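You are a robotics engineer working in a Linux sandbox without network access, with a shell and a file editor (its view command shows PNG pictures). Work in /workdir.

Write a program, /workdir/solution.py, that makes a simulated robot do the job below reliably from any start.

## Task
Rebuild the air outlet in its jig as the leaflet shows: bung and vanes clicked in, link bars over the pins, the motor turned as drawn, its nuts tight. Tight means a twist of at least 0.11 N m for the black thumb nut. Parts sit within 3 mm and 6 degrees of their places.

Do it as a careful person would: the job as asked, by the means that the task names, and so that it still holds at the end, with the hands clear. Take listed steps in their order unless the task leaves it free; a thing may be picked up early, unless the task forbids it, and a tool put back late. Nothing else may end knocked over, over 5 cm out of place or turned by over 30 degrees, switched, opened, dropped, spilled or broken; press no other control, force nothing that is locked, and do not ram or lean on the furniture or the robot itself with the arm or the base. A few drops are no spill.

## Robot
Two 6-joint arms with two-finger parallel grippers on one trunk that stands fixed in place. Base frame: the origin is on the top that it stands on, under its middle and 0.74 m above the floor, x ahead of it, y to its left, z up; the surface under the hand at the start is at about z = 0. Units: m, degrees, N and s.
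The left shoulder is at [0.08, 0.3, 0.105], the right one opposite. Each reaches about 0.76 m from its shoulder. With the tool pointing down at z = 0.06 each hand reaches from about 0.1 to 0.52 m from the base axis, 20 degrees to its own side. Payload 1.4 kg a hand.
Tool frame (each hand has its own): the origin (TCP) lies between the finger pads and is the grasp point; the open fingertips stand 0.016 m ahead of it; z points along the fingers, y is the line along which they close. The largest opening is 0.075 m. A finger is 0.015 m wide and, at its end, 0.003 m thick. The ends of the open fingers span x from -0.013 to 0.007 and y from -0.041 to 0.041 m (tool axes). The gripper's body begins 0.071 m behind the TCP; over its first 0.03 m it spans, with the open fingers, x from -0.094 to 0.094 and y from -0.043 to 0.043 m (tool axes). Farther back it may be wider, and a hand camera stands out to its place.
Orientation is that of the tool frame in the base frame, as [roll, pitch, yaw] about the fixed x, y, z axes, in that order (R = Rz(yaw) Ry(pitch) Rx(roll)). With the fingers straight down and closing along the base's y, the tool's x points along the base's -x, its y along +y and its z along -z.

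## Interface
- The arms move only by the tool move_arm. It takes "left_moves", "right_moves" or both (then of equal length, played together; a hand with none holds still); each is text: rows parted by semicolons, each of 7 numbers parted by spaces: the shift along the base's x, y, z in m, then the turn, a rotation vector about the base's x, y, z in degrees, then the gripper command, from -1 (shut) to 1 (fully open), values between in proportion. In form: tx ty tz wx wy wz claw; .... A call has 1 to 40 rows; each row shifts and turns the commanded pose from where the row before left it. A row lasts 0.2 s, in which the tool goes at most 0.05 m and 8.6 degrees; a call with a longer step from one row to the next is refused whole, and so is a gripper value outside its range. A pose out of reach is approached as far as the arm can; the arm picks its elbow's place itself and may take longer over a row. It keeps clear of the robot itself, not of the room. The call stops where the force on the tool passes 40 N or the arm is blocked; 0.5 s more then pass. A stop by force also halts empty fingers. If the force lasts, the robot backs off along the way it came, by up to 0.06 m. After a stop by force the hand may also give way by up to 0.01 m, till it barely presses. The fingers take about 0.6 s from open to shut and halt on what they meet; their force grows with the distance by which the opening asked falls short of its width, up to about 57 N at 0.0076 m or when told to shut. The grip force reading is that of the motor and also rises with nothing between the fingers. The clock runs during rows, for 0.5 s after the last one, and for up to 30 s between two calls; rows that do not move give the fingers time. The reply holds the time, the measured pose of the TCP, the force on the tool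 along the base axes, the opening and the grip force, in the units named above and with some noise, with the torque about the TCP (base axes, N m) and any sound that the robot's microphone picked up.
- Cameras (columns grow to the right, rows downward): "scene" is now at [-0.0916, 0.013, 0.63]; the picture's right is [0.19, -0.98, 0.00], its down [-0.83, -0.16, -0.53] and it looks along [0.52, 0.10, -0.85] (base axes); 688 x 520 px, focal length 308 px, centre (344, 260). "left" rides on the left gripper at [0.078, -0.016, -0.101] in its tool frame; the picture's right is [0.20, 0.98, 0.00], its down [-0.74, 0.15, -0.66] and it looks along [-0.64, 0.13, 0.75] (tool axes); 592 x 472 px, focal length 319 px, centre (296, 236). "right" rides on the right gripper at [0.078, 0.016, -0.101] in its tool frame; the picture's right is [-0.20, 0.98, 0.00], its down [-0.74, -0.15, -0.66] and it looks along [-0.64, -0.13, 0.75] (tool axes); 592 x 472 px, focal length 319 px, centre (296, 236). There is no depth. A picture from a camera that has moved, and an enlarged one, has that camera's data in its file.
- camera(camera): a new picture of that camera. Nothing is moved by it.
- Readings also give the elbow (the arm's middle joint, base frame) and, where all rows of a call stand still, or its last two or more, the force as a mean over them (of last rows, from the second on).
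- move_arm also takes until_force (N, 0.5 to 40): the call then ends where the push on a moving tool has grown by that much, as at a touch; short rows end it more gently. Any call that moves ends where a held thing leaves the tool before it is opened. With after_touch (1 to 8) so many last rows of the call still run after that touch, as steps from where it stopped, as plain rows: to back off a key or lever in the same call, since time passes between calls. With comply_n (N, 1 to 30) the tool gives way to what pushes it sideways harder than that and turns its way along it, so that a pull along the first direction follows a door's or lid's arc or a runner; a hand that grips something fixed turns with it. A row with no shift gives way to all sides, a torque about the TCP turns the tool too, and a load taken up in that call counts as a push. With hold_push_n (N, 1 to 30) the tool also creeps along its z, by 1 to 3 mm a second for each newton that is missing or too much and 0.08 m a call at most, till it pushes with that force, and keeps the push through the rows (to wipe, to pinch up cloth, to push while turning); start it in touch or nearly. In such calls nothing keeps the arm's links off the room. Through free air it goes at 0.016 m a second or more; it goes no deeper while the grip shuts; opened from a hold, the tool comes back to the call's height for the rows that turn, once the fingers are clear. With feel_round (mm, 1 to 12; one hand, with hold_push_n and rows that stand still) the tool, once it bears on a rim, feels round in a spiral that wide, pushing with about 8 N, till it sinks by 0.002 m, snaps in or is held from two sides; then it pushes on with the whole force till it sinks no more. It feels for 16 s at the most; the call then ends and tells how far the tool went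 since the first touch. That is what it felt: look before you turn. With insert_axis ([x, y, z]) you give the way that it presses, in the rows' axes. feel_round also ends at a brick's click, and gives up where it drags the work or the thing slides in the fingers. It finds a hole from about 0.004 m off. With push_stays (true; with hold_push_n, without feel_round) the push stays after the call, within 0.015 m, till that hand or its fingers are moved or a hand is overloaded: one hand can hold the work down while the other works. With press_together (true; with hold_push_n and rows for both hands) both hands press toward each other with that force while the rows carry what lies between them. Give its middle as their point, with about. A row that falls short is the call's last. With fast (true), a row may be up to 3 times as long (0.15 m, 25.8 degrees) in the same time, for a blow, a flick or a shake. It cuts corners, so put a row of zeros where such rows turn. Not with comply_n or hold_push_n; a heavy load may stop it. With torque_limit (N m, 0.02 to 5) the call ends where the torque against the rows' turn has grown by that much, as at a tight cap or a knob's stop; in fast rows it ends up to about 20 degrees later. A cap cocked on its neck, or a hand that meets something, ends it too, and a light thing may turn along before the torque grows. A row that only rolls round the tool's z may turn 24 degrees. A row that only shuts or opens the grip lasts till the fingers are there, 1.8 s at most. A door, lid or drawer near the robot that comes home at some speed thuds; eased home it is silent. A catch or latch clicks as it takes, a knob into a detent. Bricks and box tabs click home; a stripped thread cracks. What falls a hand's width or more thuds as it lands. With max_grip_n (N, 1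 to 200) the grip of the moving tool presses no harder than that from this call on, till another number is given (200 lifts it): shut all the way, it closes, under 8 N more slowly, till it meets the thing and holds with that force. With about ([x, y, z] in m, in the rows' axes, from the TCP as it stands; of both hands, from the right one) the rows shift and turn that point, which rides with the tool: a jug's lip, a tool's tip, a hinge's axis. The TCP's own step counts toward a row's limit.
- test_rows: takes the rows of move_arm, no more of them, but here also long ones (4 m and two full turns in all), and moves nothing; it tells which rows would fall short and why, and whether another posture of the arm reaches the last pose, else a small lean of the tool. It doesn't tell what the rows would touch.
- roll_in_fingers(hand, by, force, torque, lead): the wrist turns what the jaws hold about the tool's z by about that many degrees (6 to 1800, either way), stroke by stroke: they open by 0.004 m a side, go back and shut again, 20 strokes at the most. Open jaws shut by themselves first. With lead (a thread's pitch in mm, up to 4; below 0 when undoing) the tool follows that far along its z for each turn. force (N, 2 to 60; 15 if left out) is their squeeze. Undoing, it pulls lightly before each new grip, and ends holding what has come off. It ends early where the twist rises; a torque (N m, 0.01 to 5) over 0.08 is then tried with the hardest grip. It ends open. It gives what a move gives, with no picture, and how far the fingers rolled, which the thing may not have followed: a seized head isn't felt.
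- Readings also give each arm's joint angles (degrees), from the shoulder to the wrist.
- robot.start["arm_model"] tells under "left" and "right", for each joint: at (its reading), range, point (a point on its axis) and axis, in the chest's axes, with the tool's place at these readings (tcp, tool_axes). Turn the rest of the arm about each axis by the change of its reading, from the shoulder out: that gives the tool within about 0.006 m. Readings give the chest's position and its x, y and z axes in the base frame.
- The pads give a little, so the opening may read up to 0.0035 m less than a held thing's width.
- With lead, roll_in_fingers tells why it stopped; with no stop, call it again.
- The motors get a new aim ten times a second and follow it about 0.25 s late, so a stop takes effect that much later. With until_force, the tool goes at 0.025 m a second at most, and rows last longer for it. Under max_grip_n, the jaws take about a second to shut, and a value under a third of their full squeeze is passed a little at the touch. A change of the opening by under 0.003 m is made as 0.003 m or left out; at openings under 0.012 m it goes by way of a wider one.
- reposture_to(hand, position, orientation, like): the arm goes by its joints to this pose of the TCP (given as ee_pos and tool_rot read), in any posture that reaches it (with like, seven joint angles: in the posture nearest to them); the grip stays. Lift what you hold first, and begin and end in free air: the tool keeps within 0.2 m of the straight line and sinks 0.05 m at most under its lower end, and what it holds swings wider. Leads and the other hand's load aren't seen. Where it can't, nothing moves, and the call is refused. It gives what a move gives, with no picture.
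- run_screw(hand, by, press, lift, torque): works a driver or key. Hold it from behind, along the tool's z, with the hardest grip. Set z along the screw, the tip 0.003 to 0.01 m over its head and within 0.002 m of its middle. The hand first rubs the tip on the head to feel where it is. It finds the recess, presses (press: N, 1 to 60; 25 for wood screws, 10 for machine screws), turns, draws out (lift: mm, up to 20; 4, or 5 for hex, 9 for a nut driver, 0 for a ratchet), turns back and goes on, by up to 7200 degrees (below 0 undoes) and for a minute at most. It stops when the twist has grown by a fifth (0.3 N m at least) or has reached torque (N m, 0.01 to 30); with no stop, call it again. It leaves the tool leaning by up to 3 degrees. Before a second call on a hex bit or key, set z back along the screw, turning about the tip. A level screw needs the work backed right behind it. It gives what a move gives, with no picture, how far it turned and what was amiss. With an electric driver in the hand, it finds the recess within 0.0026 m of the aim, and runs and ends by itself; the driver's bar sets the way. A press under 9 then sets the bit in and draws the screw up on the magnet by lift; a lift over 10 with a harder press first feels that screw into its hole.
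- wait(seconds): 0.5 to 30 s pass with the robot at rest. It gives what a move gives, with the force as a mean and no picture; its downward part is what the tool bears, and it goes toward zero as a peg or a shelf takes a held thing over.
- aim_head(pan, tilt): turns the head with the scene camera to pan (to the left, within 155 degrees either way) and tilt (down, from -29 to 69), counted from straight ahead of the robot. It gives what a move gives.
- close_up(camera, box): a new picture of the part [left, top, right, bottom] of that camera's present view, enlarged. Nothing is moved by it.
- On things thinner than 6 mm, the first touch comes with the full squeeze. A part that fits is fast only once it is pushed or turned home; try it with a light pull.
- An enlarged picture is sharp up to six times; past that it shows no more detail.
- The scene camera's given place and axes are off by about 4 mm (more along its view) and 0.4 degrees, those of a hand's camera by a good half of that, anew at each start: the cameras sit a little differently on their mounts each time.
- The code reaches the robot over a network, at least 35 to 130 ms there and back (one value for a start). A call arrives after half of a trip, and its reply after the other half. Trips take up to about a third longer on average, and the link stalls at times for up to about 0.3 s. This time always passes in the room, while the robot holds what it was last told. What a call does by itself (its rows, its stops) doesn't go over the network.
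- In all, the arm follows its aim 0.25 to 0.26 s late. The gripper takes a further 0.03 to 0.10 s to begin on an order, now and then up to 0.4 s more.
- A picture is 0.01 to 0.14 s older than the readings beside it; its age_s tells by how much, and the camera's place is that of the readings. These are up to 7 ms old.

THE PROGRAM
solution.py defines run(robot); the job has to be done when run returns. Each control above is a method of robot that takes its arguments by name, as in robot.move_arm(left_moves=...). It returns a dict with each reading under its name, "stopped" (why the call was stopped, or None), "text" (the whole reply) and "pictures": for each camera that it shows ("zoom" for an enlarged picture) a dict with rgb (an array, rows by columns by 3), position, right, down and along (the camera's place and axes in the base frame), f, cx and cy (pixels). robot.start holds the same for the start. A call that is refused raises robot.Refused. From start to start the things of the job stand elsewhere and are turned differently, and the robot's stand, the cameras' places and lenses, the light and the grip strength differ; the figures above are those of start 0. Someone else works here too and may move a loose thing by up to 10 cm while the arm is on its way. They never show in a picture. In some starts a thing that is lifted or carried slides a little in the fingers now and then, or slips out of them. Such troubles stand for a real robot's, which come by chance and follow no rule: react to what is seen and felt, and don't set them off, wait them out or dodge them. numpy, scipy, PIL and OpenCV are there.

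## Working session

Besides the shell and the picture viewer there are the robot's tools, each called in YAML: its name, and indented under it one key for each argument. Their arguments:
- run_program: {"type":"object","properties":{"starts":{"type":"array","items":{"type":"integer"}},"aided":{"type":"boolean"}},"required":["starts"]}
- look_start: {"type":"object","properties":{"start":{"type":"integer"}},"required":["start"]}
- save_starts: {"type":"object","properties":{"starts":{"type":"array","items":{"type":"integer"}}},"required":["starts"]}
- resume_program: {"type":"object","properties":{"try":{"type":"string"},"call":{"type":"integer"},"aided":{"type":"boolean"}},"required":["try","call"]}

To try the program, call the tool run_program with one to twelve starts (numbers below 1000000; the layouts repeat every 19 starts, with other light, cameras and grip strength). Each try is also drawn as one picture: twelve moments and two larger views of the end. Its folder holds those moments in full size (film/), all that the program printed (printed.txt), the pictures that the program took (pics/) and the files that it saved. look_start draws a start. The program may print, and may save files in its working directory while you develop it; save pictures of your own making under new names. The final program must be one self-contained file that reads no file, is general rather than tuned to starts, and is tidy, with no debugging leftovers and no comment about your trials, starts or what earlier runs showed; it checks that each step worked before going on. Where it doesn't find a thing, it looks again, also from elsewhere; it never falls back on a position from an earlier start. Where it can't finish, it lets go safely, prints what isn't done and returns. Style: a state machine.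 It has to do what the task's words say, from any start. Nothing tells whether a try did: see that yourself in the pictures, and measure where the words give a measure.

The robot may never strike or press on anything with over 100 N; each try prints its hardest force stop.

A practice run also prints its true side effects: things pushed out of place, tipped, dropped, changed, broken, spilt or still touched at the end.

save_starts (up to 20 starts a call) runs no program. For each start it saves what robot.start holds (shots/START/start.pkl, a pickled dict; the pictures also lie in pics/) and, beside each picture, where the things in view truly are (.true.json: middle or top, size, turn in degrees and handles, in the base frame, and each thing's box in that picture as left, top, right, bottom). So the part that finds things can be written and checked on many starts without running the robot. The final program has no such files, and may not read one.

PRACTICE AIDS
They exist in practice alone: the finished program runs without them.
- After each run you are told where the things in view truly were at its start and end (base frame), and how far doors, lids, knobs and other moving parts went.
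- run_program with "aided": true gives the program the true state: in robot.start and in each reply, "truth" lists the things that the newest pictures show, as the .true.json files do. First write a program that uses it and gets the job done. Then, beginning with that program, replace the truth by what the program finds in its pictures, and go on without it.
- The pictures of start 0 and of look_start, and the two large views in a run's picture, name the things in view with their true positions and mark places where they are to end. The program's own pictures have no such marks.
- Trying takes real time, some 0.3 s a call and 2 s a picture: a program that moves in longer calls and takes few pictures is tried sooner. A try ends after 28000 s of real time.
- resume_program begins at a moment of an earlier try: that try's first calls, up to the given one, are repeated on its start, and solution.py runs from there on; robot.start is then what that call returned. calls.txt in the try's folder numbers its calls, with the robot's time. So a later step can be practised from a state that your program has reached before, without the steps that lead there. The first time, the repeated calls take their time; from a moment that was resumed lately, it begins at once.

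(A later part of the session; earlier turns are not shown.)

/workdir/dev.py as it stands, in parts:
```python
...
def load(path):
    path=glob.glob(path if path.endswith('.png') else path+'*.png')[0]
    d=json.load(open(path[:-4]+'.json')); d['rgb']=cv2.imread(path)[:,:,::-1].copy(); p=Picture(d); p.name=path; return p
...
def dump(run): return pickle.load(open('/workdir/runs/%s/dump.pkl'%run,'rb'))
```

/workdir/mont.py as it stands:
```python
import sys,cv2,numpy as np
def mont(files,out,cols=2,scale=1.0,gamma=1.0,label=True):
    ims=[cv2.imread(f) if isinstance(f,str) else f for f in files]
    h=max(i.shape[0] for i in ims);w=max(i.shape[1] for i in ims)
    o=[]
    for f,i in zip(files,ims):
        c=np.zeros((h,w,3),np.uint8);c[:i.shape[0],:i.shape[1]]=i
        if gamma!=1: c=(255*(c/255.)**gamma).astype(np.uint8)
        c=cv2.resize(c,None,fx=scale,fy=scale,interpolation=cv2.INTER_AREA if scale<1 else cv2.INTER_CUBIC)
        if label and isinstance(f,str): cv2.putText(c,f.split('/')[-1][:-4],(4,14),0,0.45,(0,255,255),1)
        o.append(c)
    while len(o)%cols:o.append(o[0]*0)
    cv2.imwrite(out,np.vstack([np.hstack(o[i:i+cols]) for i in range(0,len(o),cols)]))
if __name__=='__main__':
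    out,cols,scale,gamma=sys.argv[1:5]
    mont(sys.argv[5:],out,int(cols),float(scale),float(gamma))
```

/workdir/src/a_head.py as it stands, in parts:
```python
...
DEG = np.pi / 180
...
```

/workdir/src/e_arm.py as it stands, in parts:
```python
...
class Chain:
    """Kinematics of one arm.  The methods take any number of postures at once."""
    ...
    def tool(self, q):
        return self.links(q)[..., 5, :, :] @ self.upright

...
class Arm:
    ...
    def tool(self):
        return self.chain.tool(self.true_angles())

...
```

```bash
cd /workdir; cat src/c_models.py; sed -n 1,346p src/d_fit.py
```

```text
# ---------------------------------------------------------------- the parts (in mm)
# The frame's axes: origin on the table under its middle, x toward its back wall,
# y toward the drain hole, z up.

DECK = 21.0
SLOTS = (165, 127, 89, 51, -3, -41, -79, -117)
DRAIN = (-13.0, 203.0)
WELL = (0.0, -178.0)
STUDS = (27.0, -27.0)

FRAME_BODY = join([
    box(-43, 43, -225, 225, 5, DECK),
    loft([level(rectangle(32, 43, -140, 225), DECK), level(rectangle(40, 43, -140, 225), 39)]),
    box(-43, -40, -140, 225, DECK, 25),
    box(-40, 34, -140, -137, DECK, 33),
    box(-52.7, 52.7, -253, 253, 0, 5),
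    box(-50.4, 50.4, 226.4, 232.4, 5, 14),
    box(-50.4, 50.4, -232.4, -226.4, 5, 14)])
JIG_RIM = join([box(*x, -232, 232, 5, 14) for x in ((-51, -43), (43, 51))]
               + [box(-51, 51, *y, 5, 14) for y in ((-233, -225), (225, 233))])
SLOT_RIMS = [hole(rectangle(-8.5, 8.5, y - 2.5, y + 2.5), DECK) for y in SLOTS]
DRAIN_RIM = hole(circle(7.15, *DRAIN), DECK - 0.5)
WELL_RIM = hole(circle(17.75, *WELL, n=36), DECK - 0.5)
STUD_PINS = [lathe([(2, DECK), (2, 34), (1, 35.2)], x, WELL[1], n=12) for x in STUDS]
FRAME_LINES = join([
    FRAME_BODY.only(lambda x, y, z: (abs(y) > 224) & (abs(x) < 30) & (z > 3) & (abs(y) != 226.4)),
    FRAME_BODY.only(lambda x, y, z: (z > 38) & (x > 42.5)),
    box(-43, 43, -225, -142, 5, DECK).only(lambda x, y, z: (abs(x) > 42) & (z > 20))]).lines()
FRAME_FACES = FRAME_BODY.mute() + join(SLOT_RIMS + STUD_PINS) + DRAIN_RIM + WELL_RIM + FRAME_LINES
FRAME = Model(
    FRAME_FACES,
    ("white", 6, spots((-30, -15, 15, 26), np.linspace(-218, 218, 10), DECK)),
    ("white", 2, spots((0,), np.add.outer(SLOTS, (-10, 10)).ravel(), DECK)),
    ("hollow", 4, spots((-4, 4), SLOTS, DECK)),
    ("hollow", 1, spots((-8, 8), (WELL[1] - 8, WELL[1] + 8), DECK)),
    ("hollow", 0.7, spots(DRAIN[:1], DRAIN[1:], DECK)),
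    ("blue", 1, spots((-30, 0, 30), (-229.4, 229.4), 14)),
    ("table", 3, spots((-70,), np.linspace(-240, 240, 9), 0)),
    ("table|wood", 2, spots((95,), np.linspace(-240, 240, 9), 0)),
    ("table|wood", 3, spots((-30, 0, 30), (-272, 272), 0)))

# A vane's axes: origin under its collar, in the middle of the tongue; x toward its pin.
BLADE = prism(np.array([(22, 3), (24, 8), (24, 40), (6, 40), (2, 52), (-8, 56), (-22, 52), (-30, 40),
                        (-32, 30), (-26, 12), (-12, 3)], float), -1.6, 1.6).at(turn(EX, 90 * DEG))
PIN = 17.9
VANE_BODY = join([BLADE, prism(rounded(13.85, 5.9, 2.8), 0, 2.9), lathe([(3.4, 37), (3.4, 40)], PIN, n=12),
                  lathe([(1.8, 40), (1.8, 51), (0.3, 54)], PIN, n=12)])
TONGUE = loft([level(rectangle(-x, x, -y, y), z)
               for x, y, z in ((7.1, 1.1, -10.4), (8.25, 2.25, -8), (8.25, 2.25, 0))])
VANE = Model(VANE_BODY + TONGUE, ("black|grey", 1, dots(VANE_BODY, 60)))

# A link bar lies along its y.  The motor's ears lie along its x, its plug on its -y side.
BAR_BODY = box(-6, 6, -65, 65, 0, 8)
BAR = Model(BAR_BODY + join(hole(rounded(2.7, 2.7, 2, 0, y), 8) for y in (-57, -19, 19, 57)),
            ("teal", 1, dots(BAR_BODY, 60)))

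EAR = 12.4
PLUG = box(-7.9, 7.9, -23.3, -15, 12.3, 21.4)
MOTOR = Model(
    join([lathe([(17.45, 0), (17.45, 21.4), (16.85, 22)], n=36), PLUG, hole(rectangle(-4.5, 4.5, -11.5, 11.5), 22, -1)]
         + [box(*sorted((16 * k, 33 * k)), -6.1, 6.1, 11, EAR) + hole(rounded(2.65, 2.65, 2, 27 * k), EAR)
            for k in (1, -1)]),
    ("blue", 2, spots((-5, 0, 5), (-21.5, -19), 21.4)),
    ("metal", 2, spots((-12, -7, 7, 12), (-10, 0, 10), 22)),
    ("metal", 1, spots((-31, -21, 21, 31), (-4, 4), EAR)),
    ("table|wood", 1, spots((-28, 28), (-20, 20), 6)))

# The bung and a nut stand on their origin, as they do when fitted.
BUNG_BODY = join([lathe([(5.6, 0), (6.9, 2.1), (6.9, 10.6)]), lathe([(11, 10.6), (11, 13.7)]),
                  lathe([(8, 13.7), (8, 25.3), (7.3, 26)])])
BUNG = Model(BUNG_BODY, ("red", 1, dots(BUNG_BODY, 60)))
SLEEVE, HEAD = lathe([(5.3, 0), (5.3, 12)]), lathe([(9, 12), (9, 23)])
NUT = Model(SLEEVE + HEAD + hole(circle(2.4, n=12), 23),
            ("brass", 1, dots(lathe([(5.3, 0), (5.3, 8)]), 30)), ("black|grey", 1, dots(HEAD, 40)))

# The wooden boards that the parts come on, and the leaflet, which leans back.
HOLDERS = [shift(0, y * MM, 20 * MM) for y in (60, 20, -20, -60)]
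RACK_BODY = box(-30, 30, -85, 85, 0, 8) + join(box(-13.8, 13.8, -7.8, 7.8, -12, 0).mute().at(t) for t in HOLDERS)
RACK = Model(RACK_BODY, ("wood", 3, spots((-24, 0, 24), (-78, -40, 0, 40, 78), 8)), rim(30, 85))
RAIL_SEATS = [shift(x * MM, 0, 17 * MM) for x in (-25, 25)]
RAILS = Model(box(-50, 50, -75, 75, 0, 8) + join(box(-45, 45, y - 5, y + 5, 8, 17) for y in (-40, 40)),
              ("wood|teal", 3, spots((-44, 0, 44), (-68, -20, 20, 68), 8)), rim(50, 75),
              ("teal", 1, spots((-25, 25), (-50, 0, 50), 25)))
COLLAR = (29.1, -31.2)
TRAY = Model(join([box(-55.4, 55.4, -75, 75, 0, 8), lathe([(12.1, 8), (12.1, 19.7)], *COLLAR),
                   hole(circle(7.4, *COLLAR), 19.7)]
                  + [lathe([(1.6, 8), (1.6, 15)], -32, y, n=8).mute() for y in (0, -48)]),
             ("wood", 3, spots((-48, -16, 16, 48), (-68, -23, 23, 68), 8)), rim(55, 75))
LEAN = shift(z=3 * MM) @ turn(EY, -60 * DEG)
LEAFLET = Model(box(0, 297, -210, 210, -1, 0).at(LEAN) + box(60, 160, -210, 210, 0, 100).mute(),
                ("white", 3, tuple(p @ LEAN[:3, :3].T for p in
                                   spots((15, 90, 170, 240), np.linspace(-195, 195, 7), 2))),
                ("table", 2, spots((-18,), np.linspace(-200, 200, 9), 0)),
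                ("table", 1, spots((10, 30), (-235, 235), 0)))

# A finger from its root to its tip: z, the near and far x, and the inner and outer y.
FINGER = [(-42, 6.7, -55, 2.3, 19.3), (-25, 6.5, -40.1, 1.4, 12.35), (-11.6, 6.75, -26.9, 0.27, 6.65),
          (4, 6.3, -14.6, -0.15, 4.4), (14.5, 6.1, -4.75, -0.1, 2.5), (16, 2.5, -4.5, 0.5, 2)]


def fingers(gap):
    """The gripper as its own camera sees it, in tool axes."""
    half = gap / MM / 2
    shape = box(-94, 14, -50, 50, -120, -59).mute()
    for side in (1, -1):
        shape += loft([level(rectangle(far, near, *sorted((side * (half + a), side * (half + b)))), z)
                       for z, near, far, a, b in FINGER], -1).only(lambda x, y, z: z > -38)
        shape += hull([(x, side * (half + y), z) for z, near, far, outer in
                       ((-41, 7, -56, 20), (-52, 8, -94, 28), (-70, 8, -94, 28))
                       for x in (near, far) for y in (2, outer)])
    return shape



# Balls (x, y, z, radius) that cover the left arm's links when it stands upright, and its gripper.
LINK_BALLS = [
    [(0, 0, 35, 52), (20, 0, 105, 56)],
    [(20, 0, 165, 42), (20, 0, 220, 38), (20, 0, 275, 42), (20, 0, 325, 52), (20, 0, 369, 64)],
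    [(-45, 0, 400, 62), (-40, 0, 480, 40), (-40, 0, 545, 40), (-40, 0, 614, 48)],
    [(-75, 0, 650, 38), (-90, 0, 688, 42)],
    [(-40, 0, 688, 40), (-40, -35, 688, 38)]]
GRIPPER_BALLS = [(x, y, -80, 23) for x in (-75, -43, -10) for y in (-29, 0, 29)] + [
    (-44, 0, -108, 38), (5, 0, -112, 20), (40, -8, -112, 20), (84, -16, -108, 29)]
BASE_PLATE = box(-36, 36, -100, 100, 0, 8)
MAST_BALLS = np.array([(0, 0, 20, 55), (0, 0, 65, 48)] + [(-k * 13, 0, 75 + k * 38, 30) for k in range(1, 13)]) * MM


def finger_balls(gap):
    """Balls (m) that fill both fingers, in tool axes."""
    table = np.array(FINGER[:-1])
    table = np.r_[[(-56, 8, -94, 2, 28)], table]
    balls = []
    for z, n in ((14.7, 3), (9.5, 3), (4, 4), (-4, 4), (-12, 4), (-25, 4), (-39, 4), (-54, 4)):
        near, far, inner, outer = (np.interp(z, table[:, 0], column) for column in table.T[1:])
        r = (outer - inner) / 2
        balls += [(x, side * (gap / MM / 2 + inner + r), z, r)
                  for x in np.linspace(near - r, far + r, n) for side in (1, -1)]
    return np.array(balls) * MM


FINGER_BALLS = finger_balls(0)

# ------------------------------------------------------------------ pictures, fitting

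# The ranges of lightness, blueness and greenness (logarithms) that make up each colour.
TABLE_TINT = (0.0, 0.42, 0.03)
COLOURS = {
    "table": ((-1.2, 0.25, -0.1), (0.7, 0.75, 0.15)),
    "white": ((0.1, -0.3, -0.1), (3.0, 0.22, 0.12)),
    "metal": ((-1.3, -0.35, -0.1), (3.0, 0.3, 0.12)),
    "hollow": ((-5.0, -0.4, -0.2), (0.05, 0.6, 0.2)),
    "black": ((-5.0, -0.45, -0.2), (-0.7, 0.6, 0.2)),
    "grey": ((-1.2, -0.2, -0.08), (0.0, 0.2, 0.08)),
    "wood": ((-2.2, -1.2, -0.07), (0.9, -0.35, 0.25)),
    "brass": ((-2.0, -3.0, 0.22), (1.2, -0.6, 1.5)),
    "red": ((-2.5, -3.0, -2.0), (1.0, -0.5, -0.22)),
    "teal": ((-1.6, 0.45, 0.25), (1.0, 2.0, 1.0)),
    "blue": ((-1.6, 0.75, -0.15), (0.8, 2.0, 0.2))}
UNSEEN = 0.35


class Picture:
    """A camera's picture.  Points are given in the camera's axes: right, down, along."""

    def __init__(self, data):
        self.rgb = np.asarray(data["rgb"])
        self.f = float(data["f"])
        self.centre = np.array([data["cx"], data["cy"]], float) - 0.5
        self.size = np.array(self.rgb.shape[1::-1])
        self.pose = pose(data["position"], square(np.transpose([data[k] for k in ("right", "down", "along")])))
        self.smooth = cv2.GaussianBlur(self.rgb.astype(np.float32), (0, 0), 0.7)
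        r, g, b = np.log(self.smooth + 4).transpose(2, 0, 1)
        self.tints = np.stack([(r + g + b) / 3, b - r, g - (r + b) / 2], 2)
        self.cover = Shape()
        self.covered, self.blind = np.zeros((2,) + self.rgb.shape[:2], np.uint8)
        self.maps = {}

    def cast(self):
        """How the table's tint in this picture differs from its usual one."""
        light, blue, green = tints = self.tints[::3, ::3].reshape(-1, 3).T
        table = (blue > 0.25) & (blue < 0.8) & (abs(green) < 0.15) & (light > 3.7)
        return np.median(tints[:, table], 1) - TABLE_TINT if table.sum() > 200 else np.array([4.4, 0, 0])

    def mask(self, shape, grow=0):
        """Leaves the colours of a known shape out of account."""
        for triangle in shape.triangles[(shape.triangles[..., 2] > 0.01).all(1)]:
            corners = np.clip(self.project(triangle), -9e3, 9e3).astype(np.int32)
            cv2.fillConvexPoly(self.covered, corners, 1)
            if grow:
                cv2.polylines(self.covered, [corners], True, 1, 1 + int(2 * grow * self.f / triangle[:, 2].max()))
        self.maps = {key: image for key, image in self.maps.items() if key == "edges"}

    def hide(self, shape):
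        """Notes something that stands in the view."""
        self.cover += shape.mute()
        self.mask(shape)

    def hide_balls(self, middles, radii):
        """Notes balls (base axes) that stand in front of all else."""
        for middle, r in zip(apply(inv(self.pose), middles), radii):
            if middle[2] > 1.3 * r:
                way = unit(middle)
                across = unit(np.cross(way, EY + 0.01))
                ring = middle + circle(r, n=12) @ np.array([across, np.cross(way, across)])
                cv2.fillConvexPoly(self.blind, np.clip(self.project(ring), -9e3, 9e3).astype(np.int32), 1)
        self.covered |= self.blind

    def colour(self, name, blur=0):
        """How well each pixel has a colour, from 0 to 1."""
        if (name, blur) not in self.maps:
            if blur:
                image = cv2.GaussianBlur(self.colour(name), (0, 0), blur)
            elif "|" in name:
                image = np.max([self.colour(part) for part in name.split("|")], 0)
            else:
                low, high = np.array(COLOURS[name], np.float32)
                inside = np.minimum(self.tints - low, high - self.tints) / np.float32((0.25, 0.12, 0.08))
                image = np.where(self.covered, np.float32(UNSEEN), np.clip(inside + 0.5, 0, 1).prod(2))
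            self.maps[name, blur] = image
        return self.maps[name, blur]

    def edges(self):
        """For eight directions across an edge, each pixel's distance from the nearest such edge."""
        if "edges" not in self.maps:
            light = self.smooth.mean(2, keepdims=True)
            image = cv2.GaussianBlur(light + 1.7 * (self.smooth - light), (0, 0), 0.8)
            gx, gy = (cv2.Sobel(image, -1, *way) / (6.4 + 0.16 * light) for way in ((1, 0), (0, 1)))
            xx, xy, yy = ((a * b).mean(2) for a, b in ((gx, gx), (gx, gy), (gy, gy)))
            angle = np.arctan2(2 * xy, xx - yy) / 2
            size = np.sqrt(np.hypot(2 * xy, xx - yy))
            size = 100 * np.minimum(size / max(0.35, 2.2 * np.median(size[::4, ::4])), 300)
            found = cv2.Canny((size * np.cos(angle)).astype(np.int16), (size * np.sin(angle)).astype(np.int16),
                              100, 200, L2gradient=True) > 0
            apart = [np.abs((angle * 8 / np.pi - k + 4) % 8 - 4) for k in range(8)]
            self.maps["edges"] = np.array([cv2.distanceTransform(np.uint8(~found | (a > 1.1)), cv2.DIST_L2, 3)
                                           for a in apart])
        return self.maps["edges"]

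    def project(self, points):
        return self.centre + self.f * points[..., :2] / np.maximum(points[..., 2:], 1e-3)

    def ray(self, pixels):
        xy = (np.asarray(pixels, float) - self.centre) / self.f
        return np.concatenate([xy, np.ones_like(xy[..., :1])], -1)

    def shows(self, pixels, margin=0):
        return np.all((pixels >= margin) & (pixels <= self.size - 1 - margin), -1)

    def sees(self, points, obstacles):
        """Which points are in the picture with nothing in front of them."""
        pixels = self.project(points)
        u, v = np.clip(pixels, 0, self.size - 1).astype(int).T
        return (self.shows(pixels) & (self.blind[v, u] == 0)
                & ~hidden(points, (self.cover + (obstacles or Shape())).triangles))

    def sample(self, pixels, image=None):
        grid = np.ascontiguousarray(pixels, np.float32).reshape(len(pixels), -1, 2)
        out = cv2.remap(self.smooth if image is None else image, grid, None, cv2.INTER_LINEAR,
                        borderMode=cv2.BORDER_REPLICATE)
        return out.reshape(pixels.shape[:-1] + (-1,))


def hidden(points, triangles, slack=0.35 * MM):
    """Which points lie behind one of the triangles, all in camera axes."""
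    a, b, c = triangles.transpose(1, 0, 2)
    normal = np.cross(b - a, c - a)
    depth = np.sum(normal * a, 1)
    front = depth < 0
    a, b, c, normal, depth = a[front], b[front], c[front], normal[front], depth[front]
    inside = points @ normal.T - depth < -slack * np.linalg.norm(normal, axis=1)
    for p, q in ((a, b), (b, c), (c, a)):
        inside &= points @ np.cross(p, q).T <= 0
    return inside.any(1)


class Outline:
    """Points along those edges of a shape that a picture should show."""

    def __init__(self, shape, placed, picture, obstacles=None, step=6.0, most=450):
        seen = shape.at(placed)
        facing = np.einsum("nkj,nj->nk", seen.normals, -unit(seen.ends.mean(1))) > 0
        sharp = np.sum(seen.normals[:, 0] * seen.normals[:, 1], 1) < 0.8
        rim = np.abs(shape.shade) == 2
        use = (facing[:, 0] != facing[:, 1]) | (facing.all(1) & sharp)
        edge = np.flatnonzero(np.where(rim, facing[:, 0], use))
        fine = 1.5 * np.median(np.abs(seen.ends[..., 2])) / picture.f
        length = np.linalg.norm(np.diff(seen.ends[edge], axis=1)[:, 0], axis=1)
        count = np.clip(length / fine, 1, 400).astype(int)
        share = np.concatenate([(np.arange(n) + 0.5) / n for n in count] + [[]])
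        piece = np.repeat(1.0 / count, count)
        edge = np.repeat(edge, count)
        along = seen.ends[edge, 1] - seen.ends[edge, 0]
        points = seen.ends[edge, 0] + share[:, None] * along
        pixels = picture.project(points)
        run = picture.project(points + along * piece[:, None]) - pixels
        length = np.linalg.norm(run, axis=1) * (picture.shows(pixels, 4) & (points[:, 2] > 0.02))
        step = max(step, length.sum() / (1.6 * most))
        keep = np.flatnonzero(np.diff(np.floor(np.cumsum(length) / step), prepend=0))
        keep = keep[picture.sees(points[keep], seen + (obstacles or Shape()))]
        self.edge, self.share, self.step = edge[keep], share[keep], step
        self.pixels = pixels[keep]
        self.points = apply(inv(placed), points[keep])
        self.across = unit(run[keep])[:, ::-1] * (1, -1)
        outward = seen.normals[self.edge].sum(1)
        outward = picture.project(points[keep] + 1e-4 * outward) - self.pixels
        is_rim = rim[self.edge]
        side = np.where(is_rim, 1.0, np.sign(np.sum(outward * self.across, 1)) + 1e-9)
        self.across *= np.sign(side)[:, None]
        border = is_rim | (facing[self.edge, 0] != facing[self.edge, 1])
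        self.shade = np.sign(shape.shade[self.edge]) * border
        self.border = border

    def search(self, picture, reach, choices=4):
        """Finds the steps in colour across the outline: their offsets and strengths."""
        s = np.arange(-reach - 2, reach + 3.0)
        along = self.across[:, ::-1] * (1, -1)
        line = self.pixels[:, None] + s[:, None] * self.across[:, None]
        colour = np.mean([picture.sample(line + k * along[:, None]) for k in (-2, -1, 0, 1, 2)], 0)
        slope = (colour[:, 2:] - colour[:, :-2]) / 2
        brighter = slope.mean(2)
        size = np.sqrt(brighter ** 2 + 3 * slope.var(2))
        a, b, c = size[:, :-2], size[:, 1:-1], size[:, 2:]
        peak = (b >= a) & (b > c)
        where = s[2:-2] + 0.5 * (a - c) / np.where(peak, a - 2 * b + c, -1)
        contrast = b / (0.8 + 0.02 * colour[:, 2:-2].mean(2))
        strength = peak * contrast ** 2 / (contrast ** 2 + 4) * (contrast > 0.7)
        wrong = self.shade[:, None] * brighter[:, 1:-1] > 0.5 * b
        strength = strength * np.where(wrong, 0.1, 1.0) * (1 + 0.1 * np.log1p(contrast))
        best = np.argsort(-strength, 1)[:, :choices]
        return np.take_along_axis(where, best, 1), np.take_along_axis(strength, best, 1)


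class Fit:
    """Where a shape is in camera axes, how sure that is, and how much of it was seen."""

    def __init__(self, placed, covariance, support, count):
        self.pose, self.covariance, self.support, self.count = placed, covariance, support, count


def fit_shape(shape, pictures, guess, doubt, obstacles=None, reach=(8, 4, 3), prior=None):
    """Moves a shape from a guessed pose till its edges lie on those of the pictures.

    The pictures share one camera position.  doubt is the covariance, along and about the
    shape's own axes, of its distance from the prior pose (the guess, if none is given).
    """
    prior = guess if prior is None else prior
    stiff = np.linalg.inv(doubt)
    placed, info, support, count = guess, stiff, 0.0, 0
    for span in reach:
        rows, offsets, strengths, borders = [], [], [], []
        for picture in pictures:
            o = Outline(shape, placed, picture, obstacles)
            if len(o.edge) < 6:
                continue
            p = apply(placed, o.points)
            pull = np.c_[o.across, -np.sum(o.across * p[:, :2], 1) / p[:, 2]] * picture.f / p[:, 2:]
            pull = pull @ placed[:3, :3]
            rows.append(np.c_[pull, np.cross(o.points, pull)])
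            where, strength = o.search(picture, span)
            offsets.append(where)
            strengths.append(strength)
            borders.append(o.border)
        if not rows:
            return Fit(placed, np.linalg.inv(stiff), 0.0, 0)
        rows, offsets, strengths, borders = map(np.concatenate, (rows, offsets, strengths, borders))
        away, move = as_six(inv(prior) @ placed), np.zeros(6)
        for width in np.geomspace(0.6 * span, max(0.7, 0.15 * span), 10):
            miss = offsets - (rows @ move)[:, None]
            weight = strengths * np.exp(-0.5 * (miss / width) ** 2)
            weight /= weight.sum(1, keepdims=True) + 0.25
            total = weight.sum(1) / (2 + width ** 2)
            info = rows.T @ (rows * total[:, None]) + stiff
            aim = (weight * offsets).sum(1) / (2 + width ** 2)
            move = np.linalg.solve(info, rows.T @ aim - stiff @ away)
        placed = placed @ offset(move)
        met = ((np.abs(offsets - (rows @ move)[:, None]) < 1.3) & (strengths > 0.25)).any(1)
        support, count = met[borders].sum() / max(borders.sum(), 1), int(met.sum())
    return Fit(placed, np.linalg.inv(info), support, count)


def colour_scores(model, picture, poses, blur=0):
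    """How well a model's colours match the picture at each of many poses."""
    total = 0
    for name, weight, (points, normals) in model.patches:
        seen = points @ poses[:, :3, :3].swapaxes(1, 2) + poses[:, None, :3, 3]
        facing = np.clip(-3 * np.sum(normals @ poses[:, :3, :3].swapaxes(1, 2) * unit(seen), 2), 0, 1)
        pixels = picture.project(seen)
        match = np.where(picture.shows(pixels), picture.sample(pixels, picture.colour(name, blur))[..., 0], UNSEEN)
        total = total + weight * (np.sum(match * facing, 1) + UNSEEN / 4) / (facing.sum(1) + 1 / 4)
    return total / sum(patch[1] for patch in model.patches)


def edge_scores(outline, picture, poses, blur):
    """How near an outline lies to the picture's edges at each of many poses."""
    pixels = picture.project(outline.points @ poses[:, :3, :3].swapaxes(1, 2) + poses[:, None, :3, 3])
    u, v = np.clip(pixels + 0.5, 0, picture.size - 1).astype(int).transpose(2, 0, 1)
    way = np.round(np.arctan2(*outline.across.T[::-1]) * 8 / np.pi).astype(int) % 8
    near = 1 / (1 + np.square(picture.edges()[way, v, u] / blur))
    return np.where(picture.shows(pixels), near, UNSEEN).sum(1) / (len(way) + 1)


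def search(model, picture, guess, doubt, obstacles=None, tries=1000, wanted=4):
    """Random search round a guess for a few different poses whose edges and colours match."""
    random = np.random.default_rng(0)
    root = np.linalg.cholesky(doubt)
    outline = Outline(model.shape, guess, picture, obstacles, 3, 110)
    if len(outline.points) < 6:
        return guess[None]

    def moved(draws):
        moves = draws @ root.T
        poses = np.tile(np.eye(4), (len(draws), 1, 1))
        poses[:, :3, 3], poses[:, :3, :3] = moves[:, :3], Rotation.from_rotvec(moves[:, 3:]).as_matrix()
        return guess @ poses

    slides = np.array([picture.project(apply(t, outline.points)) - outline.pixels for t in moved(0.01 * np.eye(6))])
    slides = 100 * slides.reshape(6, -1) / np.sqrt(len(outline.points))
    strengths, ways = np.linalg.eigh(slides @ slides.T)
    strengths = np.sqrt(np.abs(strengths)) + 1e-6
    parents, width = np.zeros((1, 6)), 1.3 * strengths.max()
    while True:
        draws = random.standard_normal((tries, 6)) * np.minimum(width / strengths, 1.3 if len(parents) == 1 else 0.5)
        draws = parents[np.arange(tries) % len(parents)] + draws @ ways.T
        draws[:len(parents)] = parents
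        poses = moved(draws)
        scores = (edge_scores(outline, picture, poses, 1 + 0.2 * width) - 0.004 * np.sum(draws ** 2, 1)
                  + 0.5 * colour_scores(model, picture, poses, 2 ** round(np.log2(0.5 + 0.2 * width)) // 1))
        order, best = np.argsort(-scores), []
        while len(order) and len(best) < (wanted if width < 1.5 else 14):
            best.append(order[0])
            order = order[np.linalg.norm((draws[order] - draws[order[0]]) @ slides, axis=1) > 2 + 0.5 * width]
        if width < 1.5:
            return poses[best][scores[best] > scores.max() - 0.15]
        parents, width = draws[best], 0.45 * width


def locate(model, picture, guess, doubt, obstacles=None, tries=1000):
    """The best fit of a model near a guess."""
    fits = [fit_shape(model.shape, [picture], start, doubt, obstacles, (5, 3), guess)
            for start in search(model, picture, guess, doubt, obstacles, tries)]
    for fit in fits:
        fit.colour = colour_scores(model, picture, fit.pose[None])[0]
        away = as_six(inv(guess) @ fit.pose)
        fit.merit = fit.support + 0.5 * fit.colour - 0.003 * away @ np.linalg.solve(doubt, away)
    return max(fits, key=lambda fit: fit.merit)


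def scan(model, picture, rest, allowed, tries=3000, wanted=4):
    """Poses (base axes) at which a model's colours match, anywhere in a picture.

    rest is the model's pose but for its place on the table and its turn about the vertical.
    """
    random = np.random.default_rng(0)
    name, _, (anchors, _) = model.patches[0]
    anchors = apply(rest, anchors)
    size = np.ptp(apply(rest, model.shape.ends.reshape(-1, 3))[:, :2], axis=0).max()
    origin, to_camera = picture.pose[:3, 3], inv(picture.pose)

    def hits(pixels, z):
        rays = picture.ray(pixels) @ picture.pose[:3, :3].T
        return origin + rays * ((z - origin[2]) / np.minimum(rays[:, 2], -1e-3))[:, None]

    key = picture.colour(name)[::2, ::2] * (picture.covered[::2, ::2] == 0)
    v, u = np.nonzero(key > 0.4)
    points = hits(2 * np.c_[u, v], anchors[:, 2].mean())
    keep = allowed(points)
    if keep.sum() < 4:
        return []
    u, v, depth = u[keep], v[keep], apply(to_camera, points[keep])[:, 2]
    scale = picture.f / np.median(depth)
    crowd = cv2.blur(key, (int(size * scale * 1.2) + 1,) * 2)
    weight = (1.001 - crowd[v, u]) ** 4 * cv2.blur(key, (3, 3))[v, u] ** 2 * depth ** 2
    k = random.choice(len(u), tries, p=weight / weight.sum())
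    yaw, anchor = random.uniform(-np.pi, np.pi, tries), random.choice(anchors, tries)
    place = (hits(2 * np.c_[u[k], v[k]], anchor[:, 2]) @ (1, 1j, 0)) - anchor @ (1, 1j, 0) * np.exp(1j * yaw)
    for width in size * np.array([0.12, 0.05, 0.02, 0.01]):
        poses = flat_pose(place.real, place.imag, 0, yaw) @ rest
        scores = colour_scores(model, picture, to_camera @ poses, 2 ** round(np.log2(0.5 + 0.15 * width * scale)) // 1)
        order, best = np.argsort(-scores * allowed(poses[:, :3, 3])), []
        while len(order) and len(best) < 6 * wanted:
            best.append(order[0])
            order = order[(abs(place[order] - place[order[0]]) > 0.35 * size)
                          | (abs(wrap(yaw[order] - yaw[order[0]])) > 50 * DEG)]
        noise = random.standard_normal((3, tries // 3)) * width * (np.arange(tries // 3) >= len(best))
        place, yaw = (np.resize(x[best], tries // 3) for x in (place, yaw))
        place, yaw = place + noise[0] + 1j * noise[1], yaw + 3 * noise[2] / size
    return [(scores[k], poses[k]) for k in best]
```

```bash
cd /workdir; grep -n "nut 2" runs/023_start24/log.txt | head -40 | cut -c1-150; n=$(grep -n "fingers shut to 0.0" runs/023_start24/log.txt | head -1 | cut -d: -f1); sed -n "$((n-32)),$((n+30))p" runs/023_start24/log.txt | cut -c1-190
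```

```text
866: 738 nut 2 plan t1238 real1490 right F[ 0.5 -0.2 -2. ] gap 32.5
868: 738 nut 2 pick t1238 real1493 right F[ 0.5 -0.2 -2. ] gap 32.5
874: 747 nut 2 set_down t1263 real1510 left off [  -2.1 -146.7   15.2] [ 1.8 -0.5 81.3] F[-0.2 -0.1 -3. ] gap 16.8
879: 752 nut 2 release t1279 real1527 left off [ 1.6  2.2 -2. ] [-0.7 -0.9 -0.1] F[-0.2 -0.2 11.6] gap 16.8
881: 754 nut 2 plan t1282 real1530 left F[-0.3 -0.3 -2.1] gap 35.7
883: 754 nut 2 pick t1282 real1532 left F[-0.3 -0.3 -2.1] gap 35.7
893: 767 nut 2 set_down t1313 real1553 right off [-259.5  551.6   17.5] [ -0.3   0.3 120.6] F[-0.1 -0.3 -2.4] gap 16.4
898: 772 nut 2 release t1329 real1570 right off [ 3.5 -0.6  0.4] [-0.  -0.2 -0. ] F[0.5 0.2 4.9] gap 16.4
900: 774 nut 2 plan t1333 real1573 right F[ 0.8 -0.8 -2.5] gap 35.3
902: 774 nut 2 pick t1333 real1573 right F[ 0.8 -0.8 -2.5] gap 35.3
908: 782 nut 2 insert t1347 real1584 right off [ 111.2 -355.9   16. ] [-60.1 -76.3  57.8] F[ 0.8 -0.3 -2.6] gap 16.4
920: 793 nut 2 press t1371 real1611 right off [-0.9 -1.  -0.4] [ 0.2  0.1 -0.2] F[-0.2  4.3  2.4] gap 16.4
922: 794 nut 2 release t1372 real1613 right off [-0.5 -0.9 -0.4] [ 0.3 -0.  -0.2] F[-0.3  3.7 -0.7] gap 16.4
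924: 796 nut 2 plan t1375 real1615 right F[ 0.2  0.9 -1.8] gap 36.4
925: 796 nut 2 check t1375 real1615 right F[ 0.2  0.9 -1.8] gap 36.4
930: 798 nut 2 reach_nut t1375 real1618 right F[ 0.2  0.9 -1.8] gap 36.4
934: 803 nut 2 wind t1392 real1628 right F[-2.6 -0.3 12.6] gap 32.2
936: 804 nut 2 recover t1394 real1631 right F[-2.  -2.2 11. ] gap 0.0
938: 806 nut 2 choose t1398 real1635 right F[ 0.3  0.9 -3.6] gap 19.9
939: 806 nut 2 plan t1398 real1635 right F[ 0.3  0.9 -3.6] gap 19.9
940: 806 nut 2 check t1398 real1635 right F[ 0.3  0.9 -3.6] gap 19.9
943: 807 nut 2 reach_nut t1398 real1636 right F[ 0.3  0.9 -3.6] gap 19.9
947: 811 nut 2 wind t1404 real1641 right F[-1.7  0.5 16.4] gap 31.8
949: 812 nut 2 recover t1406 real1644 right F[-2.   1.1 15.3] gap 0.0
951: 814 nut 2 choose t1410 real1648 right F[-0.3  0.7 -2.4] gap 19.9
952: 814 nut 2 plan t1410 real1648 right F[-0.3  0.7 -2.4] gap 19.9
953: 814 nut 2 check t1410 real1648 right F[-0.3  0.7 -2.4] gap 19.9
956: 815 nut 2 reach_nut t1410 real1649 right F[-0.3  0.7 -2.4] gap 19.9
960: 819 nut 2 wind t1416 real1654 right F[-3.   1.1 16.9] gap 31.5
962: 820 nut 2 recover t1417 real1656 right F[-1.8  0.3 15.8] gap 0.0
964: 822 nut 2 choose t1420 real1660 right F[ 0.1 -0.8 -1.9] gap 19.9
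965: 822 nut 2 plan t1420 real1660 right F[ 0.1 -0.8 -1.9] gap 19.9
966: 822 nut 2 check t1420 real1660 right F[ 0.1 -0.8 -1.9] gap 19.9
969: 823 nut 2 reach_nut t1420 real1661 right F[ 0.1 -0.8 -1.9] gap 19.9
973: 827 nut 2 wind t1426 real1666 right F[-3.7 -0.4 16.8] gap 31.5
975: 828 nut 2 recover t1428 real1668 right F[-2.7  0.5 15.1] gap 0.0
977: 830 nut 2 choose t1432 real1672 right F[ 0.6  0.7 -1.9] gap 19.9
978: 830 nut 2 plan t1432 real1672 right F[ 0.6  0.7 -1.9] gap 19.9
979: 830 nut 2 check t1432 real1672 right F[ 0.6  0.7 -1.9] gap 19.9
982: 831 nut 2 reach_nut t1432 real1673 right F[ 0.6  0.7 -1.9] gap 19.9
 777    fit nut OK sup 0.87 n101 col 0.49 sh 1.00 at [ 325.6 -420.7    9.6] yaw 152 up -0.04 moved [ 1.1 -0.6 -5.6  0.5 -2.3  1.2] n182
 778       steer [ 4.7 -1.4  5.3] F[-0.2 -0.3  1.1] gap 35.3
 779    fit nut OK sup 0.73 n118 col 0.43 sh 1.00 at [ 323.4 -420.7   11.2] yaw -7 up 0.01 moved [ 1.5 -0.2  2.2 -0.9  0.6 -0.1] n183
 780       steer [-0.5  0.3  0.1] F[-1.2 -0.6  2.6] gap 35.3
 782       steer [ 7.9 -5.4 10. ] off [ 111.2 -355.9   16. ] [-60.1 -76.3  57.8] F[ 0.8 -0.3 -2.6] gap 16.4
 782 nut 2 insert t1347 real1584 right off [ 111.2 -355.9   16. ] [-60.1 -76.3  57.8] F[ 0.8 -0.3 -2.6] gap 16.4
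 785    frame True 0.66 n115 tcp moved [-0.1  0.6 -0.8] [-0.1 -0.2  0.2] n184
 785    held 0.92/0.31 1.00/0.32 1.00/0.32 shift [-0.3 -0.3 -2.1] [ 0.  -2.4 -0. ] n185
 786       steer [ 0.3 -2.   0.3] off [ 0.8 -2.  13.6] [-0.1 -1.1  0.2] F[-0.1 -0.1  1.4] gap 16.4
 787    frame True 0.85 n101 tcp moved [-0.3  0.4 -0.1] [-0.  -0.   0.1] 
 787    held 0.89/0.24 0.91/0.23 shift [-0.  -0.1 -0.1] [-0.1 -0.3 -0. ] n186
 788       steer [8.8 1.2 7.6] off [ 9.7  1.5 29.9] [ 0.5 -1.8 -0.2] F[ 0.3  0.6 -1.9] gap 16.4
 789       steer [ 1.5 -0.9  0.5] off [ 1.6 -0.8 13.8] [ 0.1 -0.2 -0.1] F[ 0.1 -0.6  2.3] gap 16.4
 790       steer [ 3.2 -0.2  0.6] off [ 3.2 -0.2 22.9] [ 0.   0.  -0.2] F[ 0.1 -0.4 -2.5] gap 16.4
 791       steer [ 0.8 -0.7  0.8] off [ 0.8 -0.7 14.1] [ 0.   0.1 -0.2] F[ 0.1 -1.4  3.3] gap 16.4
 792       steer [ 0.  -0.7  1.2] off [ 0.  -0.5  3.3] [ 0.3  0.1 -0.2] F[ 0.  -0.9  2.4] gap 16.4
 793       press 4 off [-0.9 -1.  -0.4] [ 0.2  0.1 -0.2] F[-0.2  4.3  2.4] gap 16.4
 793 nut 2 press t1371 real1611 right off [-0.9 -1.  -0.4] [ 0.2  0.1 -0.2] F[-0.2  4.3  2.4] gap 16.4
 794       press 0 off [-0.5 -0.9 -0.4] [ 0.3 -0.  -0.2] F[-0.3  3.7 -0.7] gap 16.4
 794 nut 2 release t1372 real1613 right off [-0.5 -0.9 -0.4] [ 0.3 -0.  -0.2] F[-0.3  3.7 -0.7] gap 16.4
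 796       steer [ 3.8 -2.2  0.8] F[ 0.2  0.9 -1.8] gap 36.4
 796 nut 2 plan t1375 real1615 right F[ 0.2  0.9 -1.8] gap 36.4
 796 nut 2 check t1375 real1615 right F[ 0.2  0.9 -1.8] gap 36.4
 797    frame True 1.00 n50 tcp moved [ 4.  -0.5  1. ] [ 0.1 -0.6 -0.1] 
 797    fit nut OK sup 0.84 n111 col 0.49 sh 1.00 at [235.1 -70.2  36.6] yaw -75 up 1.00 moved [ 1.3  3.4 -0.8  0.9 -2.1  0.1] n187
 798    frame True 0.77 n231 tcp moved [-2.8  2.1 -3.8] [-0.4 -0.9  0.6] n188
 798    fit nut OK sup 1.00 n59 col 0.37 sh 0.97 at [233.2 -69.7  35.3] yaw -75 up 1.00 moved [-1.  -1.7 -1.2  0.5 -0.2  0. ] n189
 798 nut 2 reach_nut t1375 real1618 right F[ 0.2  0.9 -1.8] gap 36.4
 802    frame True 0.81 n98 tcp moved [ 0.5  1.4 -0.1] [ 0.1 -0.2  0.4] n190
 802    fit nut OK sup 0.81 n108 col 0.66 sh 1.00 at [232.5 -69.1  35.6] yaw 0 up 1.00 moved [ 1.   0.8  0.3 -1.2 -1.6 -0. ] n191
 803       steer [-2.8 -6.  10.3] F[-2.6 -0.3 12.6] gap 32.2
 803 nut 2 wind t1392 real1628 right F[-2.6 -0.3 12.6] gap 32.2
 804   SETBACK Setback('the fingers shut to 0.0 mm')
 804 nut 2 recover t1394 real1631 right F[-2.  -2.2 11. ] gap 0.0
 806       steer [-0.5 -1.9 -1.4] F[ 0.3  0.9 -3.6] gap 19.9
 806 nut 2 choose t1398 real1635 right F[ 0.3  0.9 -3.6] gap 19.9
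 806 nut 2 plan t1398 real1635 right F[ 0.3  0.9 -3.6] gap 19.9
 806 nut 2 check t1398 real1635 right F[ 0.3  0.9 -3.6] gap 19.9
 807    frame True 0.86 n91 tcp moved [ 0.9  0.4 -0.5] [-0.1 -0.2  0.1] 
 807    fit nut OK sup 0.92 n118 col 0.59 sh 0.97 at [233.5 -69.2  34.6] yaw -1 up 1.00 moved [ 0.9 -0.3 -1.1 -1.2  0.2 -0.7] n192
 807 nut 2 reach_nut t1398 real1636 right F[ 0.3  0.9 -3.6] gap 19.9
 810    frame True 0.83 n82 tcp moved [-1.8 -0.3  1.3] [ 0.   0.2 -0.1] n193
 810    fit nut OK sup 0.77 n91 col 0.66 sh 1.00 at [231.5 -69.5  36.6] yaw 0 up 1.00 moved [-0.1  0.4  2.  -1.  -0.9 -0. ] n194
 811       steer [-5.3 -6.6 10.3] F[-1.7  0.5 16.4] gap 31.8
 811 nut 2 wind t1404 real1641 right F[-1.7  0.5 16.4] gap 31.8
 812   SETBACK Setback('the fingers shut to 0.0 mm')
 812 nut 2 recover t1406 real1644 right F[-2.   1.1 15.3] gap 0.0
 814       steer [-0.4 -2.8 -2. ] F[-0.3  0.7 -2.4] gap 19.9
 814 nut 2 choose t1410 real1648 right F[-0.3  0.7 -2.4] gap 19.9
 814 nut 2 plan t1410 real1648 right F[-0.3  0.7 -2.4] gap 19.9
 814 nut 2 check t1410 real1648 right F[-0.3  0.7 -2.4] gap 19.9
 815    frame True 0.99 n96 tcp moved [-0.5  0.1  0.2] [ 0.   0.1 -0. ] 
 815    fit nut OK sup 0.89 n118 col 0.62 sh 1.00 at [231.3 -69.6  36. ] yaw -0 up 1.00 moved [-0.1 -0.4 -0.6 -1.2 -0.3 -0.4] n195
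 815 nut 2 reach_nut t1410 real1649 right F[-0.3  0.7 -2.4] gap 19.9
 818    frame True 0.89 n89 tcp moved [ 0.2 -0.4 -0. ] [-0.   0.  -0.1] 
 818    fit nut OK sup 0.76 n102 col 0.65 sh 1.00 at [231.2 -69.5  36.5] yaw 0 up 1.00 moved [-0.3  0.5  0.5 -1.1 -1.7  0. ] n196
 819       steer [ -5.8 -10.5  10. ] F[-3.   1.1 16.9] gap 31.5
 819 nut 2 wind t1416 real1654 right F[-3.   1.1 16.9] gap 31.5
 820   SETBACK Setback('the fingers shut to 0.0 mm')
 820 nut 2 recover t1417 real1656 right F[-1.8  0.3 15.8] gap 0.0
 822       steer [-0.3 -3.3 -1.9] F[ 0.1 -0.8 -1.9] gap 19.9
 822 nut 2 choose t1420 real1660 right F[ 0.1 -0.8 -1.9] gap 19.9
 822 nut 2 plan t1420 real1660 right F[ 0.1 -0.8 -1.9] gap 19.9
```

```bash
cd /workdir; ls runs/023_start24/ | grep -v "^n[0-9]" | head -40; ls runs/023_start24/film; python3 mont.py tmp/m.png 3 0.8 1 runs/023_start24/n19{0,1,4}.jpg runs/023_start24/film/*1[01]*; grep -n "reach_nut" -A5 runs/023_start2[357]/log.txt | grep steer | cut -c1-150
```

```text
calls.txt
dump.pkl
film
film.png
leaf.png
log.txt
pics
printed.txt
snap0074.z
snap0120.z
snap0141.z
snap0166.z
snap0187.z
snap0208.z
snap0242.z
snap0267.z
snap0291.z
snap0316.z
snap0349.z
snap0371.z
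snap0396.z
snap0738.z
snap0806.z
snap0814.z
snap0822.z
snap0830.z
snap0838.z
snap0846.z
snap0854.z
snap0862.z
solution.py
00_0s.png
01_47s.png
02_93s.png
03_167s.png
04_233s.png
05_365s.png
06_506s.png
07_745s.png
08_871s.png
09_1076s.png
10_1258s.png
11_1489s.png
runs/023_start23/log.txt-619- 480       steer [ 0.4  1.6 -0.6] F[-0.3 -1.8  1.2] gap 32.3
runs/023_start23/log.txt-786- 641       steer [ 0.2 -0.2  1.6] F[-0.8 -0.3  2.1] gap 32.3
runs/023_start25/log.txt-576- 462       steer [1.5 1.1 1.7] F[ 0.2 -0.6  1.5] gap 31.9
runs/023_start25/log.txt-725- 603       steer [ 0.4  0.4 -0.1] F[ 0.3 -0.8  1.6] gap 31.9
runs/023_start27/log.txt-627- 493       steer [-0.4 -0.6  3.6] F[ 0.4 -0.2  1.6] gap 32.3
runs/023_start27/log.txt-935- 785       steer [0.7 1.3 0.9] F[-0.1 -0.6  1.2] gap 32.3
```

View /workdir/tmp/m.png

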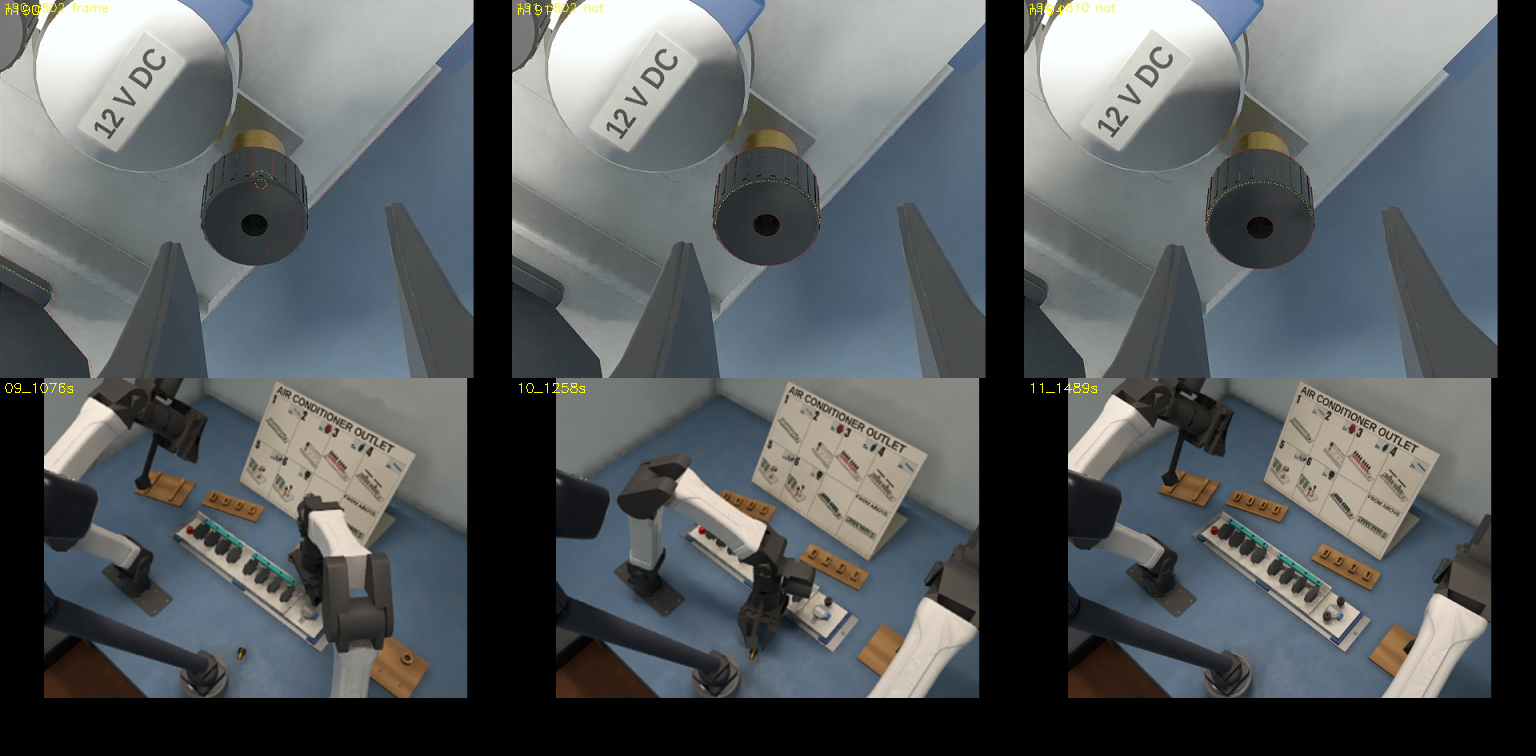

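```bash
cd /workdir; cat > fr1.py <<'EOF'
from dev import *
import pickle
st=pickle.load(open('shots/0/start.pkl','rb'))
CH={s:Chain(st,s) for s in ('left','right')}
E=[];M=[]
for n in [20,21]+list(range(23,33)):
    D=[d for d in dump('023_start%d'%n) if d['what']=='follow']
    e=[]
    for d in D:
        if not d['free']: continue
        c=CH[d['side']]; err=(c.tool(d['true'])-c.tool(d['path'][-1]))[:3,3]*1000
        e.append((np.abs(err).max(),len(d['path']),np.hypot(*err[:2]),abs(err[2])))
        M.append((d['true']-d['path'][-1])/DEG)
    e=np.array(e); sh=e[:,1]<8
    print(n,len(D),len(e),'short lat p50/90/99',np.percentile(e[sh,2],[50,90,99]),'z',np.percentile(e[sh,3],[50,90,99]),'long lat',np.percentile(e[~sh,2],[50,90,99]),'z',np.percentile(e[~sh,3],[50,90,99]))
M=np.array(M); print(np.percentile(np.abs(M),[50,90,99],axis=0))
EOF
python3 fr1.py
```

```text
20 482 229 short lat p50/90/99 [1.04 3.03 6.85] z [1.02 3.72 6.89] long lat [1.52 3.55 6.49] z [1.52 4.11 7.56]
21 351 238 short lat p50/90/99 [ 1.39  6.98 14.58] z [1.35 3.47 7.57] long lat [ 2.04  4.33 16.06] z [1.79 4.89 8.88]
23 319 192 short lat p50/90/99 [1.07 2.6  6.04] z [1.19 3.98 6.92] long lat [1.57 4.6  7.87] z [1.28 4.48 7.05]
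24 448 195 short lat p50/90/99 [ 1.44  5.56 13.1 ] z [ 1.14  7.01 10.3 ] long lat [1.44 4.58 7.42] z [1.16 3.86 6.49]
25 295 181 short lat p50/90/99 [1.28 2.49 4.37] z [1.21 2.88 6.71] long lat [1.76 3.79 5.31] z [1.28 3.54 6.15]
26 575 307 short lat p50/90/99 [1.05 2.31 4.8 ] z [1.07 3.01 6.47] long lat [1.95 4.17 8.04] z [1.38 4.95 7.61]
27 419 197 short lat p50/90/99 [1.24 2.51 3.3 ] z [1.17 3.41 5.2 ] long lat [1.46 3.2  5.56] z [1.21 3.86 6.59]
28 307 225 short lat p50/90/99 [ 1.52 14.21 27.19] z [ 1.95 12.16 27.06] long lat [ 1.66  8.08 40.63] z [ 1.33 12.02 28.89]
29 215 148 short lat p50/90/99 [ 1.43  5.71 22.23] z [ 1.22  4.95 29.46] long lat [  2.63   9.68 457.4 ] z [  2.08  10.92 188.13]
30 346 305 short lat p50/90/99 [ 1.5   7.78 21.92] z [ 1.4  23.97 78.68] long lat [  3.45  16.79 409.56] z [  2.54 112.13 129.54]
31 303 178 short lat p50/90/99 [1.01 2.5  4.14] z [0.74 2.25 8.39] long lat [1.44 3.23 5.63] z [1.08 3.32 6.37]
32 235 158 short lat p50/90/99 [1.48 4.07 7.04] z [ 1.02  4.13 12.06] long lat [ 1.95  8.03 11.15] z [1.58 4.07 7.87]
[[ 0.12  0.26  0.28  0.25  0.12  0.17]
 [ 0.51  0.98  1.05  0.93  0.54  0.74]
 [ 2.34  3.69 26.7  27.86  2.36  2.73]]
```

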